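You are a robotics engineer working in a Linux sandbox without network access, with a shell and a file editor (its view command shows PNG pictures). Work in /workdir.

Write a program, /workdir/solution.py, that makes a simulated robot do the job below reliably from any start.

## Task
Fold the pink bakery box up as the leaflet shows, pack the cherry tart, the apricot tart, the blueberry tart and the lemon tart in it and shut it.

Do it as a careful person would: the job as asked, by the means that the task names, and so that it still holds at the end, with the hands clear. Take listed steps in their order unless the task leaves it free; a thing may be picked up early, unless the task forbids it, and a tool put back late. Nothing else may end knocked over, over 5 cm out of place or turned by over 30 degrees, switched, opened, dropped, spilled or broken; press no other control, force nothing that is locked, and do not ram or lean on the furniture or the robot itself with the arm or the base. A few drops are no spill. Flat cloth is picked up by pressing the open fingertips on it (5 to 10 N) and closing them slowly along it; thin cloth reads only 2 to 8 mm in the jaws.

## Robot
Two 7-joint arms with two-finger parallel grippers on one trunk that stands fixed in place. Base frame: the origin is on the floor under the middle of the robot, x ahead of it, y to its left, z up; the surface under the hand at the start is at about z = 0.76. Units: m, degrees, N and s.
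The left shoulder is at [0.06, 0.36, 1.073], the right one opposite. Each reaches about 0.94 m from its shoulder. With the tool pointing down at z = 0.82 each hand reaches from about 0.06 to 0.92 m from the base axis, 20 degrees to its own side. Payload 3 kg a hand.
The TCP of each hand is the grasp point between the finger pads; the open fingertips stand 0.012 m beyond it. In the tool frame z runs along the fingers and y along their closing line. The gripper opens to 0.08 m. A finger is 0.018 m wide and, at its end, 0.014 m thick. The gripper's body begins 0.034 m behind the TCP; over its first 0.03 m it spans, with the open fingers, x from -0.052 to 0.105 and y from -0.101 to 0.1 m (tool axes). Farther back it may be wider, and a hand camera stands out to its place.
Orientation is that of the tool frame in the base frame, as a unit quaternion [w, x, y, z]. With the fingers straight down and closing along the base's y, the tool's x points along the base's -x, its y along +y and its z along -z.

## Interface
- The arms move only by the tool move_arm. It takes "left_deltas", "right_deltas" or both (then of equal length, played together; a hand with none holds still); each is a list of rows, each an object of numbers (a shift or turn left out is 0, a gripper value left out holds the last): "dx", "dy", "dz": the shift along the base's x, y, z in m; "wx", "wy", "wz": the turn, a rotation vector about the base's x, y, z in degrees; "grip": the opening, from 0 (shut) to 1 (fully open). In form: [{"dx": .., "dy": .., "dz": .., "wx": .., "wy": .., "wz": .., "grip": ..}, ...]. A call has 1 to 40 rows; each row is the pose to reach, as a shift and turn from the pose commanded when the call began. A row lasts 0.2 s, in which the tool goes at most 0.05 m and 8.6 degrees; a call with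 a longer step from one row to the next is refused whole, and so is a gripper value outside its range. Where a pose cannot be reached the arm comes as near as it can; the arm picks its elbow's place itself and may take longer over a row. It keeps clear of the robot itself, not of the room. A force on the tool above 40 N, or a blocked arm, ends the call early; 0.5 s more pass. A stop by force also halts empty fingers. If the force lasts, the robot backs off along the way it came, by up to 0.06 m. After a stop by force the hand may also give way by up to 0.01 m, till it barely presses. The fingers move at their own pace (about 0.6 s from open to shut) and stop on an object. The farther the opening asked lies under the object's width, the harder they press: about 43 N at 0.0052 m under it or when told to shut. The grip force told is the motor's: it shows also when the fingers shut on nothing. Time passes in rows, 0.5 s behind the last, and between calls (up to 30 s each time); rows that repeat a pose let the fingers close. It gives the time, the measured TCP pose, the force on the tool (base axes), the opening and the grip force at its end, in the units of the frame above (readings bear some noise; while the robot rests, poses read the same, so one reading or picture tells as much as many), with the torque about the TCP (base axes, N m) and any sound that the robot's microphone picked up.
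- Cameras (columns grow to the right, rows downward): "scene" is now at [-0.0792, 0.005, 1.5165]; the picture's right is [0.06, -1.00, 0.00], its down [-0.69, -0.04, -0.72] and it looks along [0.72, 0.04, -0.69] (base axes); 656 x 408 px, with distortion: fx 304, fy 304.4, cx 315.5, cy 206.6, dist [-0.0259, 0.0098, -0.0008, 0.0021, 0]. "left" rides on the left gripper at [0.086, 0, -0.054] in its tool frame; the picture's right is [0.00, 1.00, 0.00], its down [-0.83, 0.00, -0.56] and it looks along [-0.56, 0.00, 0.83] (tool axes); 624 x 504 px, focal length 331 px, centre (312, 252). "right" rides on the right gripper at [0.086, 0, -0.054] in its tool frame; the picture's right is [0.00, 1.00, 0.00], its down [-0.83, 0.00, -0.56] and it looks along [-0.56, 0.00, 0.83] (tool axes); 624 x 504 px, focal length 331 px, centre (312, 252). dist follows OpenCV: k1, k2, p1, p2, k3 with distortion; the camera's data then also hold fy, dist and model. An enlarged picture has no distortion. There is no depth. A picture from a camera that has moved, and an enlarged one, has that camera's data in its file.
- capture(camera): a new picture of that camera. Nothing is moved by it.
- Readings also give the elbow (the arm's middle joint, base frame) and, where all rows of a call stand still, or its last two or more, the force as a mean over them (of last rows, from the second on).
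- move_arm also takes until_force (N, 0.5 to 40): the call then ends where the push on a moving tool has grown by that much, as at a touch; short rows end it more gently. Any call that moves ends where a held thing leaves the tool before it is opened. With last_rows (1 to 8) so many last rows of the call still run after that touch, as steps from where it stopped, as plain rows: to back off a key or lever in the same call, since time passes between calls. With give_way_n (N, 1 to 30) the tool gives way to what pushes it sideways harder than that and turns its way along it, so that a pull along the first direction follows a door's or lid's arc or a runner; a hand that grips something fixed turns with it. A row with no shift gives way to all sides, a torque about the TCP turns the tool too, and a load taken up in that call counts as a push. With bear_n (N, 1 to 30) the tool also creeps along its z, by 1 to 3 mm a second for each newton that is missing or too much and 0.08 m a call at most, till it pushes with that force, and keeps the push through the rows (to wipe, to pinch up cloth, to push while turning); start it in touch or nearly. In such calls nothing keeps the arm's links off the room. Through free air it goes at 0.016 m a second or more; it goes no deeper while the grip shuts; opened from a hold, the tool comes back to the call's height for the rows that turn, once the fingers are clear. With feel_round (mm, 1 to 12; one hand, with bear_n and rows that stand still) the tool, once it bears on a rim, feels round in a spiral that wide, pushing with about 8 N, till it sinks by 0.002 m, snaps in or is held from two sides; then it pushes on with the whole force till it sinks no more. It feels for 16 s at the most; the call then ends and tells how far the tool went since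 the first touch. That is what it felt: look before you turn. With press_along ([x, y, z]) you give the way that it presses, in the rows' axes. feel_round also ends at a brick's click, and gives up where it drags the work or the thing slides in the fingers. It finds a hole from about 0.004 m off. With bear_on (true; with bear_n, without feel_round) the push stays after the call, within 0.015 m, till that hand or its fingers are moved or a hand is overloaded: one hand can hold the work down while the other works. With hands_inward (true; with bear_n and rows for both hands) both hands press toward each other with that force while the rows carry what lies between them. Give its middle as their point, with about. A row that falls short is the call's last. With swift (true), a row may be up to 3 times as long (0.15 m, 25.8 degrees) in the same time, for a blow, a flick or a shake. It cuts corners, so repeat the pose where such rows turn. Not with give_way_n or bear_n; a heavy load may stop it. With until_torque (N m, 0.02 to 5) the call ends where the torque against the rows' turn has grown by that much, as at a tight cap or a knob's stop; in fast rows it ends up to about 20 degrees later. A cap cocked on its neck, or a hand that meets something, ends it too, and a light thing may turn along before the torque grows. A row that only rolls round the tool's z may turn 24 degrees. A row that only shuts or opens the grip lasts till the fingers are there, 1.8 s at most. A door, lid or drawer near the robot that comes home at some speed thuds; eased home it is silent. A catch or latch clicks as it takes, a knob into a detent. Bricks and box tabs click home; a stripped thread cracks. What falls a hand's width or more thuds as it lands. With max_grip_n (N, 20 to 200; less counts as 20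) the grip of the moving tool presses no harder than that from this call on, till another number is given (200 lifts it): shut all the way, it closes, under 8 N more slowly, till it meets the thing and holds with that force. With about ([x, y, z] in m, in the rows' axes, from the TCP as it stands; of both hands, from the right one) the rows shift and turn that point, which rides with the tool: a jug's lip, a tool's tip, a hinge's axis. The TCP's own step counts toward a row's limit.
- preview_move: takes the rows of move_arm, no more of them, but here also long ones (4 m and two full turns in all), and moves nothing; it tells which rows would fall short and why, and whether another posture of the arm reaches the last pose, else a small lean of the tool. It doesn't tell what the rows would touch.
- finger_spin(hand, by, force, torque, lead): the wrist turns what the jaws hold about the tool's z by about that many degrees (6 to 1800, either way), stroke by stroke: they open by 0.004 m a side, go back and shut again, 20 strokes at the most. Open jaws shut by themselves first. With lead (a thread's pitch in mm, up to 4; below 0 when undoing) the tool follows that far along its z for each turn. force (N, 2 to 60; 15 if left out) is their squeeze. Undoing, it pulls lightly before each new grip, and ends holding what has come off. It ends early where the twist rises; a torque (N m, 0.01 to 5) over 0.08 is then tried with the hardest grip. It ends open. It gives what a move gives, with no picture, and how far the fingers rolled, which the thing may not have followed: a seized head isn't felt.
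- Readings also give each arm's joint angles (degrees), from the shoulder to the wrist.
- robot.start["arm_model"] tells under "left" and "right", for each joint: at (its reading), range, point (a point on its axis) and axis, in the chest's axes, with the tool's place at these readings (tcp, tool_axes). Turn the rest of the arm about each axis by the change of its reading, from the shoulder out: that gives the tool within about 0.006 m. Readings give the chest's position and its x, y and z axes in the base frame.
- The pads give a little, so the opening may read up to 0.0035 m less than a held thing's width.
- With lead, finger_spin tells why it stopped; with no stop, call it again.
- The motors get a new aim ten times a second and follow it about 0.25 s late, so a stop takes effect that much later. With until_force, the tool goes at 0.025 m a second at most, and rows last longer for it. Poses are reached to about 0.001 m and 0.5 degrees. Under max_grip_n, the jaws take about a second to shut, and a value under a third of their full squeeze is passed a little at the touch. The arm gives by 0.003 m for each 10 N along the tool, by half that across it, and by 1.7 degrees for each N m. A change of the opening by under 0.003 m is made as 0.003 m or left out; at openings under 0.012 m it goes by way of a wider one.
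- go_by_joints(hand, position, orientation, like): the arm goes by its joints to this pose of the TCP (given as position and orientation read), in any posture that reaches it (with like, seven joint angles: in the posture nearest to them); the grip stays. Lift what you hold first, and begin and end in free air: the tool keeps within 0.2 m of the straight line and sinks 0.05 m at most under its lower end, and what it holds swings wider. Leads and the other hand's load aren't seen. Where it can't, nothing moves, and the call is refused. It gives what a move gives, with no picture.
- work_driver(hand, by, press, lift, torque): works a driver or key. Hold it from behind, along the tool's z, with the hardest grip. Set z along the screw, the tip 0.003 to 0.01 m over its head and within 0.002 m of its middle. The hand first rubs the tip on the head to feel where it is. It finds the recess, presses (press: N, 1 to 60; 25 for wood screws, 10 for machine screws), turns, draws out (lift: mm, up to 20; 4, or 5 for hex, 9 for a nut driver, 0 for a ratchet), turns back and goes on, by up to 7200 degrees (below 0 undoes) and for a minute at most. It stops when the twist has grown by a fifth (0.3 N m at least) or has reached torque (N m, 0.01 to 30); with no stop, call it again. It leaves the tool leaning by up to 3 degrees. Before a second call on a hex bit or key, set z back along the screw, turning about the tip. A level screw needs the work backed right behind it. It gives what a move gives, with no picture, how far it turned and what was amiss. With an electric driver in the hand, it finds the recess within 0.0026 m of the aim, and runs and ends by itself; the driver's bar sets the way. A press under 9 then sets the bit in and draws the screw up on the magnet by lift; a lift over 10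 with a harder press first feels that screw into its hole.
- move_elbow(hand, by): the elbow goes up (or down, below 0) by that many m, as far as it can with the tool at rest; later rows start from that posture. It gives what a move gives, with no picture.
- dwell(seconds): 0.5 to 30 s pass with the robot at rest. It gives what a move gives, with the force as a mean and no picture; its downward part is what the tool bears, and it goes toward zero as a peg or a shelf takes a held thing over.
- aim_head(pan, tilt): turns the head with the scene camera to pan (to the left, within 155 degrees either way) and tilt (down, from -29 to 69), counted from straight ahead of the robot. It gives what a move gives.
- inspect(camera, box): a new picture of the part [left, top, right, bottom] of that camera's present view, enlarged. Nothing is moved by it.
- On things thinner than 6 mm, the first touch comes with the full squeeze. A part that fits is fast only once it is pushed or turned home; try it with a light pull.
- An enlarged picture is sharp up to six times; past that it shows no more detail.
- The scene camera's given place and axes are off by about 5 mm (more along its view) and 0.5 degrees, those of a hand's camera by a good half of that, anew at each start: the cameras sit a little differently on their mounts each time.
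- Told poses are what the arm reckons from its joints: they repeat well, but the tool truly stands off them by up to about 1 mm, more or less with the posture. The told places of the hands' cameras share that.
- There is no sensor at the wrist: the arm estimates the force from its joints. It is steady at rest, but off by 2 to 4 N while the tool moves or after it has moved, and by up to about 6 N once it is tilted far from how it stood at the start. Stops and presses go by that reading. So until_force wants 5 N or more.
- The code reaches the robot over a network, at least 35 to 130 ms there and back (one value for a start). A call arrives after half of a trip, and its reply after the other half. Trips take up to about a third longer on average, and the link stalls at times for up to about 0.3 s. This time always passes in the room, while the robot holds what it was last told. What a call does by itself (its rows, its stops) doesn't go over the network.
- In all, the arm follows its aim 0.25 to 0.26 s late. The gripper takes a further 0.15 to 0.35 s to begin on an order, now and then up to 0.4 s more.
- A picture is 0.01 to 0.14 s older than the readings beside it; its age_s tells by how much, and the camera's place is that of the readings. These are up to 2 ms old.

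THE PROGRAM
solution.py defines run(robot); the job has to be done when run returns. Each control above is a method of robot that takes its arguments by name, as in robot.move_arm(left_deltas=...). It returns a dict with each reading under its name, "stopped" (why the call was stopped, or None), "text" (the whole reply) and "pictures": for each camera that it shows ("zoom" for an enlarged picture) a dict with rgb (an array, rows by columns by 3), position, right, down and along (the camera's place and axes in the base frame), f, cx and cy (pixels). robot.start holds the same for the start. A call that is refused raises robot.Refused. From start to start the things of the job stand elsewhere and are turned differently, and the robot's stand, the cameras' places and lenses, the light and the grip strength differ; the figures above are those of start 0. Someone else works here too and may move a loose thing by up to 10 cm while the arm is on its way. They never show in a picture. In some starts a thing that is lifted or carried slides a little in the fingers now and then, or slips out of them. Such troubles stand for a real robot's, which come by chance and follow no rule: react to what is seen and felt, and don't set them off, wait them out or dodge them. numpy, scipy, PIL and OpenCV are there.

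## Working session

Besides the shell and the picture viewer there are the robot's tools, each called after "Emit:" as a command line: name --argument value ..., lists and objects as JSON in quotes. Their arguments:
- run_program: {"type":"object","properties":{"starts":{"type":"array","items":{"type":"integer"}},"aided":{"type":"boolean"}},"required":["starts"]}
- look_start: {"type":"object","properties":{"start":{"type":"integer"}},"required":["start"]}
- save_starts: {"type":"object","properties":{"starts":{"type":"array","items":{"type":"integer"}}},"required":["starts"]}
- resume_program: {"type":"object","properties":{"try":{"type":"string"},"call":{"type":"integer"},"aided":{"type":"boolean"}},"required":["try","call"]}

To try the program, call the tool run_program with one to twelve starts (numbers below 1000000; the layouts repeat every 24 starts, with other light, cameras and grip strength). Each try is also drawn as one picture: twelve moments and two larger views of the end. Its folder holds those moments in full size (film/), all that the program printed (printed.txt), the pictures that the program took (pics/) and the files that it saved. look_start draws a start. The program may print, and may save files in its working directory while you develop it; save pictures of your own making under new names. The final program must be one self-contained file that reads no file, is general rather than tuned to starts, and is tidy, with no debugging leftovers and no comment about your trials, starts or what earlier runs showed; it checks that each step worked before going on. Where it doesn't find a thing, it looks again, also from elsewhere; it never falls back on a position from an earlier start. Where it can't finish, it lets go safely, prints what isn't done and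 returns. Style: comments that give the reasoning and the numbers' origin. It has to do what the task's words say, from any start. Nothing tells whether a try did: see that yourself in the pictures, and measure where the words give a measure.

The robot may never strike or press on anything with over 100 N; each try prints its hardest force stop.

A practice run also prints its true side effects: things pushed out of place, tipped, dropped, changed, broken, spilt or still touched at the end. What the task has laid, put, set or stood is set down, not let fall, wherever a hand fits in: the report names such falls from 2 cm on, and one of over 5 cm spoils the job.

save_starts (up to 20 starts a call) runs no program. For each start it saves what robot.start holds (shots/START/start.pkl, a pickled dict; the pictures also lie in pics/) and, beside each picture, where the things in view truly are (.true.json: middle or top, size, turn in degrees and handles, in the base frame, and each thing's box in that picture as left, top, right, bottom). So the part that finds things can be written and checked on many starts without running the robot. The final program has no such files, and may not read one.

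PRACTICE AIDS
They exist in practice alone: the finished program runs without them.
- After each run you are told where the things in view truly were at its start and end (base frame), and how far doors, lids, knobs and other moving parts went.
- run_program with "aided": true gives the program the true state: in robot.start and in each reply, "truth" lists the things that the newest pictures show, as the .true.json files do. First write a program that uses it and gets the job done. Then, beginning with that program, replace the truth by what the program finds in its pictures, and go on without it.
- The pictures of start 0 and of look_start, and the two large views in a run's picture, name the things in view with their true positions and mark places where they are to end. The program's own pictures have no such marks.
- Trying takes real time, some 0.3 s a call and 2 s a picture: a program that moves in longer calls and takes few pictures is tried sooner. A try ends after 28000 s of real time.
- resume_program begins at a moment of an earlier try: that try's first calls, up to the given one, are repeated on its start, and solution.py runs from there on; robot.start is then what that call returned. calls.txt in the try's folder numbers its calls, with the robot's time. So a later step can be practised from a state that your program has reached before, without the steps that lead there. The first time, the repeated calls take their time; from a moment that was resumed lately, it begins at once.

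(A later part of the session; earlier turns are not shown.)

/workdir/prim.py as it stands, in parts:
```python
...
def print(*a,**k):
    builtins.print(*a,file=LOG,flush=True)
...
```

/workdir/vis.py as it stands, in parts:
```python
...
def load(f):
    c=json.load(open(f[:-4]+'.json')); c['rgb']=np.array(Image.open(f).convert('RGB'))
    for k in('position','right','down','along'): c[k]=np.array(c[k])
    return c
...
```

Emit:
run_program --starts '[7,10,19,22]' --aided true

```text
start 7: the program ran to its end; ended at 26 s after 15 calls; force stops 0; side effects: none; picture: runs/053_start7/film.png
truly, at the start (base frame, m): pink bakery box middle [0.735, -0.255, 0.761], turned -163.0 degrees; cherry tart middle [0.833, 0.321, 0.774], turned -98.0 degrees; pink bakery box inside top [0.735, -0.257, 0.763], turned -163.0 degrees; apricot tart middle [0.821, 0.234, 0.774], turned -75.0 degrees; blueberry tart middle [0.762, 0.331, 0.774], turned -52.0 degrees; lemon tart middle [0.749, 0.244, 0.774], turned -29.0 degrees; pink bakery box right front ear middle [0.592, -0.192, 0.761], turned to -0.0 degrees (shut 90.0, open 0.0); pink bakery box right side middle [0.623, -0.29, 0.761], turned to -0.0 degrees (shut 90.0, open 0.0); pink bakery box front wall middle [0.704, -0.158, 0.761], turned to -0.0 degrees (shut 90.0, open 0.0); pink bakery box wall top middle [0.696, -0.13, 0.761], turned to -0.0 degrees (shut 90.0, open 0.0); pink bakery box right back ear middle [0.653, -0.387, 0.761], turned to 0.0 degrees (shut 90.0, open 0.0); pink bakery box inner wall middle [0.687, -0.103, 0.761], turned to -0.0 degrees (shut 90.0, open 0.0); tin tart tray middle [0.791, 0.283, 0.766], turned -98.0 degrees; pink bakery box back wall middle [0.765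, -0.353, 0.761], turned to -0.0 degrees (shut 90.0, open 0.0); measure button middle [0.707, 0.497, 0.789], slid to -0.0 (shut 0.0, open 0.003); pink bakery box right lid wing middle [0.693, -0.48, 0.761], turned to 0.0 degrees (shut 90.0, open 0.0)
truly, at the end (base frame, m): pink bakery box middle [0.735, -0.255, 0.761], turned -163.0 degrees; cherry tart middle [0.833, 0.321, 0.774], turned -98.0 degrees; pink bakery box inside top [0.735, -0.257, 0.763], turned -163.0 degrees; apricot tart middle [0.821, 0.234, 0.774], turned -75.0 degrees; blueberry tart middle [0.762, 0.331, 0.774], turned -52.0 degrees; lemon tart middle [0.749, 0.244, 0.774], turned -29.0 degrees; tin tart tray middle [0.791, 0.283, 0.766], turned -98.0 degrees; glass water bottle middle [1.035, 0.415, 0.912], turned 20.0 degrees; laser measure middle [0.725, 0.5, 0.773], turned 8.0 degrees; pink bakery box right back ear middle [0.653, -0.387, 0.761], turned to 0.0 degrees (shut 90.0, open 0.0); pink bakery box right lid wing middle [0.693, -0.48, 0.761], turned to 0.0 degrees (shut 90.0, open 0.0); pink bakery box right side middle [0.623, -0.29, 0.761], turned to -0.0 degrees (shut 90.0, open 0.0); pink bakery box back wall middle [0.765, -0.353, 0.761], turned to -0.0 degrees (shut 90.0, open 0.0); pink bakery box right front ear middle [0.592, -0.192, 0.761], turned to -0.0 degrees (shut 90.0, open 0.0); pink bakery box lid middle [0.794, -0.446, 0.761], turned to 0.0 degrees (shut 90.0, open 0.0); glass globe vase middle [1.205, 0.375, 0.882], turned 0.0 degrees
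truly, parts that move: pink bakery box right front ear turns from 90 (shut) to 0 (open) degrees: -0 at the start, -0 to -0 on the way, -0 at the end; pink bakery box right side turns from 90 (shut) to 0 (open) degrees: -0 at the start, -0 to -0 on the way, -0 at the end; pink bakery box front wall turns from 90 (shut) to 0 (open) degrees: -0 at the start, -0 to -0 on the way, -0 at the end; pink bakery box wall top turns from 90 (shut) to 0 (open) degrees: -0 at the start, -0 to -0 on the way, -0 at the end; pink bakery box right back ear turns from 90 (shut) to 0 (open) degrees: 0 at the start, 0 to 0 on the way, 0 at the end; pink bakery box inner wall turns from 90 (shut) to 0 (open) degrees: -0 at the start, -0 to -0 on the way, -0 at the end; pink bakery box back wall turns from 90 (shut) to 0 (open) degrees: -0 at the start, -0 to -0 on the way, -0 at the end; measure button slides from 0 (shut) to 3 (open) mm: -0 at the start, -0 to -0 on the way, -0 at the end

start 10: the program ran to its end; ended at 23 s after 15 calls; force stops 0; side effects: none; picture: runs/053_start10/film.png
truly, at the start (base frame, m): pink bakery box middle [0.747, -0.36, 0.761], turned -3.0 degrees; cherry tart middle [0.774, 0.096, 0.774], turned 164.0 degrees; pink bakery box inside top [0.747, -0.358, 0.763], turned -3.0 degrees; apricot tart middle [0.69, 0.119, 0.774], turned -173.0 degrees; blueberry tart middle [0.794, 0.165, 0.774], turned -150.0 degrees; lemon tart middle [0.709, 0.189, 0.774], turned -127.0 degrees; tin tart tray middle [0.742, 0.142, 0.766], turned 164.0 degrees; pink bakery box left back ear middle [0.635, -0.253, 0.761], turned to 0.0 degrees (shut 90.0, open 0.0); measure button middle [0.707, 0.347, 0.789], slid to -0.0 (shut 0.0,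 open 0.003); pink bakery box left side middle [0.63, -0.355, 0.761], turned to 0.0 degrees (shut 90.0, open 0.0); pink bakery box left lid wing middle [0.65, -0.153, 0.761], turned to 0.0 degrees (shut 90.0, open 0.0); laser measure middle [0.725, 0.35, 0.773], turned 8.0 degrees; pink bakery box left front ear middle [0.626, -0.457, 0.761], turned to -0.0 degrees (shut 90.0, open 0.0); pink bakery box back wall middle [0.751, -0.258, 0.761], turned to -0.0 degrees (shut 90.0, open 0.0); pink bakery box lid middle [0.756, -0.161, 0.761], turned to 0.0 degrees (shut 90.0, open 0.0); pink bakery box lid flap middle [0.76, -0.069, 0.761], turned to 0.0 degrees (shut 90.0, open 0.0)
truly, at the end (base frame, m): pink bakery box middle [0.747, -0.36, 0.761], turned -3.0 degrees; cherry tart middle [0.774, 0.096, 0.774], turned 164.0 degrees; pink bakery box inside top [0.747, -0.358, 0.763], turned -3.0 degrees; apricot tart middle [0.69, 0.119, 0.774], turned -173.0 degrees; blueberry tart middle [0.794, 0.165, 0.774], turned -150.0 degrees; lemon tart middle [0.709, 0.189, 0.774], turned -127.0 degrees; tin tart tray middle [0.742, 0.142, 0.766], turned 164.0 degrees; pink bakery box lid flap middle [0.76, -0.069, 0.761], turned to 0.0 degrees (shut 90.0, open 0.0); measure button middle [0.707, 0.347, 0.789], slid to -0.0 (shut 0.0, open 0.003); laser measure middle [0.725, 0.35, 0.773], turned 8.0 degrees; pink bakery box lid middle [0.756, -0.161, 0.761], turned to 0.0 degrees (shut 90.0, open 0.0); pink bakery box left front ear middle [0.626, -0.457, 0.761], turned to -0.0 degrees (shut 90.0, open 0.0); pink bakery box right lid wing middle [0.862, -0.162, 0.761], turned to 0.0 degrees (shut 90.0, open 0.0); pink bakery box left side middle [0.63, -0.355, 0.761],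 turned to 0.0 degrees (shut 90.0, open 0.0); pink bakery box left lid wing middle [0.65, -0.153, 0.761], turned to 0.0 degrees (shut 90.0, open 0.0); glass water bottle middle [1.035, 0.265, 0.912], turned 20.0 degrees
truly, parts that move: pink bakery box left back ear turns from 90 (shut) to 0 (open) degrees: 0 at the start, 0 to 0 on the way, 0 at the end; measure button slides from 0 (shut) to 3 (open) mm: -0 at the start, -0 to -0 on the way, -0 at the end; pink bakery box left side turns from 90 (shut) to 0 (open) degrees: 0 at the start, 0 to 0 on the way, 0 at the end; pink bakery box left lid wing turns from 90 (shut) to 0 (open) degrees: 0 at the start, 0 to 0 on the way, 0 at the end; pink bakery box left front ear turns from 90 (shut) to 0 (open) degrees: -0 at the start, -0 to -0 on the way, -0 at the end; pink bakery box back wall turns from 90 (shut) to 0 (open) degrees: -0 at the start, -0 to -0 on the way, -0 at the end; pink bakery box lid turns from 90 (shut) to 0 (open) degrees: 0 at the start, 0 to 0 on the way, 0 at the end; pink bakery box lid flap turns from 90 (shut) to 0 (open) degrees: 0 at the start, 0 to 0 on the way, 0 at the end

start 19: the program ran to its end; ended at 22 s after 15 calls; force stops 0; side effects: none; picture: runs/053_start19/film.png
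truly, at the start (base frame, m): pink bakery box middle [0.768, -0.326, 0.761], turned 153.0 degrees; cherry tart middle [0.71, -0.052, 0.774], turned 90.0 degrees; pink bakery box inside top [0.767, -0.327, 0.763], turned 153.0 degrees; apricot tart middle [0.71, 0.036, 0.774], turned 113.0 degrees; blueberry tart middle [0.782, -0.052, 0.774], turned 136.0 degrees; lemon tart middle [0.782, 0.036, 0.774], turned 159.0 degrees; measure button middle [0.657, 0.297, 0.789], slid to -0.0 (shut 0.0, open 0.003); tin tart tray middle [0.746, -0.008, 0.766], turned 90.0 degrees; laser measure middle [0.675, 0.3, 0.773], turned 8.0 degrees; pink bakery box right back ear middle [0.618, -0.364, 0.761], turned to 0.0 degrees (shut 90.0, open 0.0); glass water bottle middle [0.985, 0.215, 0.912], turned 20.0 degrees; pink bakery box right lid wing middle [0.582, -0.459, 0.761], turned to 0.0 degrees (shut 90.0, open 0.0); pink bakery box right side middle [0.663, -0.273, 0.761], turned to 0.0 degrees (shut 90.0, open 0.0); pink bakery box right front ear middle [0.709, -0.182, 0.761], turned to -0.0 degrees (shut 90.0, open 0.0); pink bakery box inner wall middle [0.839, -0.183, 0.761], turned to -0.0 degrees (shut 90.0, open 0.0); pink bakery box back wall middle [0.722, -0.417, 0.761], turned to -0.0 degrees (shut 90.0, open 0.0)
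truly, at the end (base frame, m): pink bakery box middle [0.768, -0.326, 0.761], turned 153.0 degrees; cherry tart middle [0.71, -0.052, 0.774], turned 90.0 degrees; pink bakery box inside top [0.767, -0.327, 0.763], turned 153.0 degrees; apricot tart middle [0.71, 0.036, 0.774], turned 113.0 degrees; blueberry tart middle [0.782, -0.052, 0.774], turned 136.0 degrees; lemon tart middle [0.782, 0.036, 0.774], turned 159.0 degrees; tin tart tray middle [0.746, -0.008, 0.766], turned 90.0 degrees; pink bakery box right front ear middle [0.709, -0.182, 0.761], turned to -0.0 degrees (shut 90.0, open 0.0); pink bakery box inner wall middle [0.839, -0.183, 0.761], turned to -0.0 degrees (shut 90.0, open 0.0); pink bakery box wall top middle [0.826, -0.208, 0.761], turned to -0.0 degrees (shut 90.0, open 0.0); pink bakery box front wall middle [0.814, -0.234, 0.761], turned to -0.0 degrees (shut 90.0, open 0.0); pink bakery box right side middle [0.663, -0.273, 0.761], turned to 0.0 degrees (shut 90.0, open 0.0); pink bakery box right lid wing middle [0.582, -0.459, 0.761], turned to 0.0 degrees (shut 90.0, open 0.0); pink bakery box right back ear middle [0.618, -0.364, 0.761], turned to 0.0 degrees (shut 90.0, open 0.0); pink bakery box lid middle [0.679, -0.504, 0.761], turned to 0.0 degrees (shut 90.0, open 0.0); pink bakery box back wall middle [0.722, -0.417, 0.761], turned to -0.0 degrees (shut 90.0, open 0.0)
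truly, parts that move: measure button slides from 0 (shut) to 3 (open) mm: -0 at the start, -0 to -0 on the way, -0 at the end; pink bakery box right back ear turns from 90 (shut) to 0 (open) degrees: 0 at the start, 0 to 0 on the way, 0 at the end; pink bakery box right lid wing turns from 90 (shut) to 0 (open) degrees: 0 at the start, 0 to 0 on the way, 0 at the end; pink bakery box right side turns from 90 (shut) to 0 (open) degrees: 0 at the start, 0 to 0 on the way, 0 at the end; pink bakery box right front ear turns from 90 (shut) to 0 (open) degrees: -0 at the start, -0 to -0 on the way, -0 at the end; pink bakery box inner wall turns from 90 (shut) to 0 (open) degrees: -0 at the start, -0 to -0 on the way, -0 at the end; pink bakery box back wall turns from 90 (shut) to 0 (open) degrees: -0 at the start, -0 to -0 on the way, -0 at the end; pink bakery box lid turns from 90 (shut) to 0 (open) degrees: 0 at the start, 0 to 0 on the way, 0 at the end

start 22: the program ran to its end; ended at 22 s after 15 calls; force stops 0; side effects: none; picture: runs/053_start22/film.png
truly, at the start (base frame, m): pink bakery box middle [0.715, -0.387, 0.761], turned 19.0 degrees; cherry tart middle [0.711, 0.047, 0.774], turned 106.0 degrees; pink bakery box inside top [0.715, -0.385, 0.763], turned 19.0 degrees; apricot tart middle [0.687, 0.131, 0.774], turned 129.0 degrees; blueberry tart middle [0.78, 0.067, 0.774], turned 152.0 degrees; lemon tart middle [0.756, 0.152, 0.774], turned 175.0 degrees; pink bakery box left back ear middle [0.572, -0.328, 0.761], turned to 0.0 degrees (shut 90.0, open 0.0); pink bakery box left lid wing middle [0.549, -0.229, 0.761], turned to 0.0 degrees (shut 90.0, open 0.0); tin tart tray middle [0.733, 0.099, 0.766],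 turned 106.0 degrees; measure button middle [0.657, 0.297, 0.789], slid to -0.0 (shut 0.0, open 0.003); pink bakery box left side middle [0.604, -0.424, 0.761], turned to 0.0 degrees (shut 90.0, open 0.0); laser measure middle [0.675, 0.3, 0.773], turned 8.0 degrees; pink bakery box lid flap middle [0.621, -0.11, 0.761], turned to 0.0 degrees (shut 90.0, open 0.0); pink bakery box back wall middle [0.682, -0.29, 0.761], turned to -0.0 degrees (shut 90.0, open 0.0); pink bakery box lid middle [0.651, -0.198, 0.761], turned to -0.0 degrees (shut 90.0, open 0.0); pink bakery box left front ear middle [0.638, -0.521, 0.761], turned to -0.0 degrees (shut 90.0, open 0.0)
truly, at the end (base frame, m): pink bakery box middle [0.715, -0.387, 0.761], turned 19.0 degrees; cherry tart middle [0.711, 0.047, 0.774], turned 106.0 degrees; pink bakery box inside top [0.715, -0.385, 0.763], turned 19.0 degrees; apricot tart middle [0.687, 0.131, 0.774], turned 129.0 degrees; blueberry tart middle [0.78, 0.067, 0.774], turned 152.0 degrees; lemon tart middle [0.756, 0.152, 0.774], turned 175.0 degrees; tin tart tray middle [0.733, 0.099, 0.766], turned 106.0 degrees; pink bakery box lid flap middle [0.621, -0.11, 0.761], turned to 0.0 degrees (shut 90.0, open 0.0); pink bakery box right lid wing middle [0.751, -0.161, 0.761], turned to 0.0 degrees (shut 90.0, open 0.0); measure button middle [0.657, 0.297, 0.789], slid to -0.0 (shut 0.0, open 0.003); laser measure middle [0.675, 0.3, 0.773], turned 8.0 degrees; pink bakery box lid middle [0.651, -0.198, 0.761], turned to -0.0 degrees (shut 90.0, open 0.0); pink bakery box left side middle [0.604, -0.424, 0.761], turned to 0.0 degrees (shut 90.0, open 0.0); pink bakery box left back ear middle [0.572, -0.328, 0.761], turned to 0.0 degrees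 (shut 90.0, open 0.0); pink bakery box left front ear middle [0.638, -0.521, 0.761], turned to -0.0 degrees (shut 90.0, open 0.0); glass water bottle middle [0.985, 0.215, 0.912], turned 20.0 degrees
truly, parts that move: pink bakery box left back ear turns from 90 (shut) to 0 (open) degrees: 0 at the start, 0 to 0 on the way, 0 at the end; pink bakery box left lid wing turns from 90 (shut) to 0 (open) degrees: 0 at the start, 0 to 0 on the way, 0 at the end; measure button slides from 0 (shut) to 3 (open) mm: -0 at the start, -0 to -0 on the way, -0 at the end; pink bakery box left side turns from 90 (shut) to 0 (open) degrees: 0 at the start, 0 to 0 on the way, 0 at the end; pink bakery box lid flap turns from 90 (shut) to 0 (open) degrees: 0 at the start, 0 to 0 on the way, 0 at the end; pink bakery box back wall turns from 90 (shut) to 0 (open) degrees: -0 at the start, -0 to -0 on the way, -0 at the end; pink bakery box lid turns from 90 (shut) to 0 (open) degrees: -0 at the start, -0 to -0 on the way, -0 at the end; pink bakery box left front ear turns from 90 (shut) to 0 (open) degrees: -0 at the start, -0 to -0 on the way, -0 at the end
```

```bash
cd /workdir && cat > t.py <<'E'
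import pickle,numpy as np
from PIL import Image
rows=[]
for k in(7,19):
    o=pickle.load(open(f'runs/053_start{k}/views.pkl','rb'))
    ims=[x[1]['rgb'] for x in o]; print(o[0][4])
    rows+= [np.hstack([ims[i] for i in(0,1,2)]),np.hstack([ims[i] for i in(3,4,6)])]
im=Image.fromarray(np.vstack(rows)); im.resize((int(im.width*.7),int(im.height*.7)),Image.LANCZOS).save('/tmp/m.png')
E
python3 t.py
```

```text
['stopped', 'text', 'taken', 'truth', 'pictures']
['stopped', 'text', 'taken', 'truth', 'pictures']
```

View /tmp/m.png

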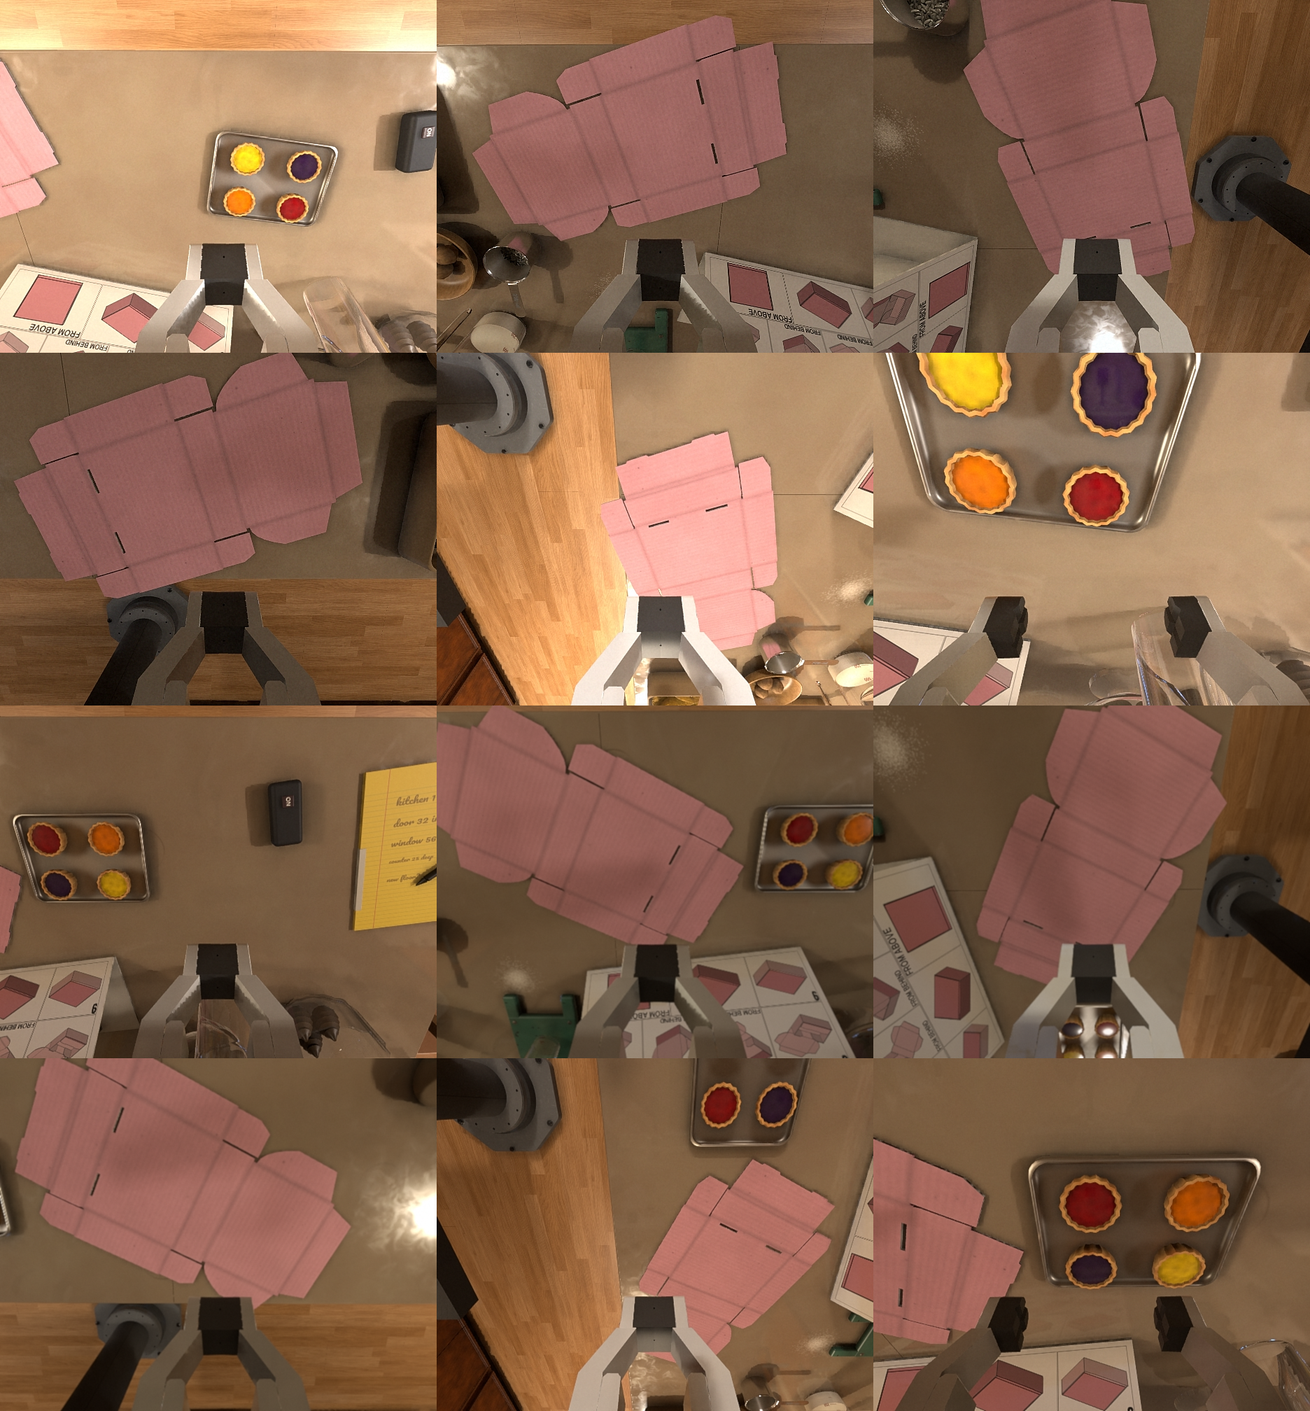

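```bash
cd /workdir; ls; cat src/p1_arms.py
```

```text
bld.sh
ex
feas.py
kin.py
lay.py
lib.py
lib0.py
mk.sh
mont.py
pics
pr.sh
prim.py
runs
shots
solution.py
src
start0
t.py
vis.py
"""Fold the pink bakery box, pack the four tarts in it and shut it.

Card springs back by about 40 % of a fold, so every panel is bent well past its place while
the other hand pins the blank. The box is followed by fitting a hinged model of it to the
pink outline in the hand cameras' pictures. Units: m, degrees, N.
"""
import re

import cv2
import numpy as np
from scipy.spatial.transform import Rotation

X, Y, Z = np.eye(3)
DOWN = np.diag([-1.0, 1.0, -1.0])   # fingers down, closing along y, camera toward the robot
HANDS = ("left", "right")

# The gripper, from the robot's description.
TIP = 0.012        # the fingertips stand this far beyond the TCP
FINGER = 0.0135    # thickness of a fingertip along the closing line
FULL = 0.08        # widest opening
CAMERA = np.array([0.086, 0.0, -0.054])


class Snag(Exception):
    """A step did not go as planned; it may be tried again after a new look."""


class GiveUp(Exception):
    """The job cannot be finished."""


def sin(degrees):
    return np.sin(np.radians(degrees))


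def cos(degrees):
    return np.cos(np.radians(degrees))


def wrap(degrees, middle=0.0):
    """The same direction within 180 degrees of middle."""
    return (degrees - middle + 180) % 360 - 180 + middle


def turn(vector):
    """Matrix of a rotation vector in degrees."""
    return Rotation.from_rotvec(np.radians(vector)).as_matrix()


def turn_vector(matrix):
    return np.degrees(Rotation.from_matrix(matrix).as_rotvec())


def upright(yaw):
    """Fingers straight down, turned by yaw from DOWN."""
    return turn(Z * yaw) @ DOWN


class Arms:
    """Absolute waypoints on top of move_arm's relative rows."""

    def __init__(self, robot):
        self.robot = robot
        self.reply = robot.start
        chest = np.array(robot.start["chest position"])
        self.shoulder = {hand: chest + robot.start["arm_model"][hand]["point"][1] for hand in HANDS}
        self.aim = {hand: self.pose(hand) for hand in HANDS}
        self.clicks = 0

    def pose(self, hand):
        w, x, y, z = self.reply[hand + "_orientation"]
        return np.array(self.reply[hand + "_position"]), Rotation.from_quat([x, y, z, w]).as_matrix()

    def opening(self, hand):
        return self.reply[hand + "_opening"]

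    def slack(self, hand, place, axes):
        """Reach to spare at a pose. By the arm model the wrist lies 0.21 m behind the TCP and
        0.088 m beside the tool's axis, and gets 0.72 m from the shoulder at the most."""
        away = place - 0.21 * axes[:, 2] - self.shoulder[hand]
        along = away @ axes[:, 2]
        return 0.71 - np.hypot(along, np.sqrt(away @ away - along ** 2) - 0.088)

    def yaw_range(self, hand, place):
        """Yaws that the last joint allows here, with 15 degrees to spare at each end."""
        away = place - self.shoulder[hand]
        low, high = (-106, 196) if hand == "right" else (-196, 106)
        return np.degrees(np.arctan2(away[1], away[0])) + np.array([low, high])

    def lean_and_yaw(self, hand, place, axes):
        """Splits an orientation, so that turns can be led the way round that the wrist allows."""
        side = np.cross(-Z, axes[:, 2])
        lean = side * np.degrees(np.arccos(min(1.0, -axes[2, 2]))) / max(np.linalg.norm(side), 1e-9)
        flat = turn(lean).T @ axes @ DOWN
        yaw = np.degrees(np.arctan2(flat[1, 0], flat[0, 0]))
        return np.append(lean, wrap(yaw, self.yaw_range(hand, place).mean()))

    def rows(self, hand, way, step):
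        """Waypoints (place, axes[, opening]) cut into rows of at most step and 8 degrees."""
        place, axes = self.aim[hand]
        angles = self.lean_and_yaw(hand, place, axes)
        rows = []
        for goal, goal_axes, *opening in way:
            goal_angles = self.lean_and_yaw(hand, goal, goal_axes)
            change = goal_angles - angles
            sweep = np.linalg.norm(change[:3]) + abs(change[3])
            count = int(max(np.linalg.norm(goal - place) / step, sweep / 8.2) - 1e-6) + 1
            for part in np.arange(1, count + 1) / count:
                now = angles + change * part
                rows.append((place + (goal - place) * part, turn(now[:3]) @ upright(now[3]), opening))
            place, angles = goal, goal_angles
        return rows

    def play(self, rows, **options):
        """Plays rows, given per hand. True if until_force ended them; other stops are snags."""
        while any(rows.values()):
            deltas = {hand: [] for hand in rows}
            for hand in rows:
                place, axes = self.aim[hand]
                for goal, goal_axes, opening in rows[hand][:40]:
                    spin = turn_vector(goal_axes @ axes.T)
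                    if np.linalg.norm(spin) > 170:
                        break
                    row = dict(zip(("dx", "dy", "dz", "wx", "wy", "wz"), [*(goal - place), *spin]))
                    row.update({"grip": np.clip(width / FULL, 0, 1) for width in opening})
                    deltas[hand].append({key: float(value) for key, value in row.items()})
            done = min(map(len, deltas.values()))
            self.reply = self.robot.move_arm(
                **{hand + "_deltas": deltas[hand][:done] for hand in rows}, **options)
            text, stopped = self.reply["text"], self.reply["stopped"]
            self.clicks += sum(line.count("click") for line in text.splitlines() if line.startswith("heard"))
            # After a stop, a press or a pose out of reach the robot's aim is no longer the last row.
            lost = stopped or "bear_n" in options or "out of reach" in text
            for hand in rows:
                self.aim[hand] = self.pose(hand) if lost else rows[hand][done - 1][:2]
            if stopped and "as much as was asked" in stopped:
                return True
            if stopped and "left the tool" in stopped and self.empty_handed:
                # Card that slides off a pushing finger is reported like a lost load: go on.
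                done = int(re.search(r"row (\d+)", stopped).group(1))
            elif stopped:
                raise Snag(stopped.split(";")[0])
            rows = {hand: rows[hand][done:] for hand in rows}
        return False

    empty_handed = True

    def move(self, hand, way, step=0.045, **options):
        return self.play({hand: self.rows(hand, way, step)}, **options)

    def fly(self, hand, way, step=0.045):
        """A move that ends in free air, where the reading is the best knowledge of the aim."""
        self.move(hand, way, step)
        self.aim[hand] = self.pose(hand)

    def shift(self, hand, by, *opening, **options):
        place, axes = self.aim[hand]
        return self.move(hand, [(place + by, axes, *opening)], **options)

    def grip(self, hand, opening, **options):
        self.move(hand, [(*self.aim[hand], opening)] * 2, **options)
        return self.opening(hand)

    def feel(self, hand, by, force=6):
        """Creeps until a touch. Stops act 0.25 s late, so 1.5 mm rows overrun by only 2 mm."""
        return self.shift(hand, by, step=0.0015, until_force=force)

    def enter(self, hand, place, axes):
        """Goes slowly to a pose among the card walls, where nothing should be touched."""
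        if self.move(hand, [(place, axes)], step=0.005, until_force=10):
            raise Snag("the %s hand met something on its way in" % hand)
        self.aim[hand] = self.pose(hand)

    def bear(self, hand, force):
        """Presses down and keeps pressing while the other hand works."""
        self.shift(hand, -0.002 * Z, bear_n=force, bear_on=True, press_along=[0, 0, -1])

    def rise(self, hand, by, *opening):
        """Up and off the work; slowly at first, as a pressing hand is aimed 10 mm too deep."""
        place, axes = self.aim[hand]
        first = min(by, 0.018)
        rows = self.rows(hand, [(place + Z * first, axes, *opening)], 0.006)
        self.play({hand: rows + [(place + Z * height, axes, opening) for height in
                                 np.linspace(first, by, int((by - first) / 0.03) + 2)[1:]]})
        self.aim[hand] = self.pose(hand)

    def view(self, hand, spot, yaw=0.0, lean=14.0):
        """Brings a hand's camera to spot, or as near as it reaches. The camera looks 34 degrees
        off the fingers; leaning the hand turns it toward straight down."""
        axes = turn(Z * yaw) @ turn(Y * lean) @ DOWN
        place = spot - axes @ CAMERA
        while self.slack(hand, place, axes) < 0.005:
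            away = (place - self.shoulder[hand]) * [1, 1, 0]
            place = place - 0.005 * away / np.linalg.norm(away)
        self.fly(hand, [(place, axes, 0.0)])
```

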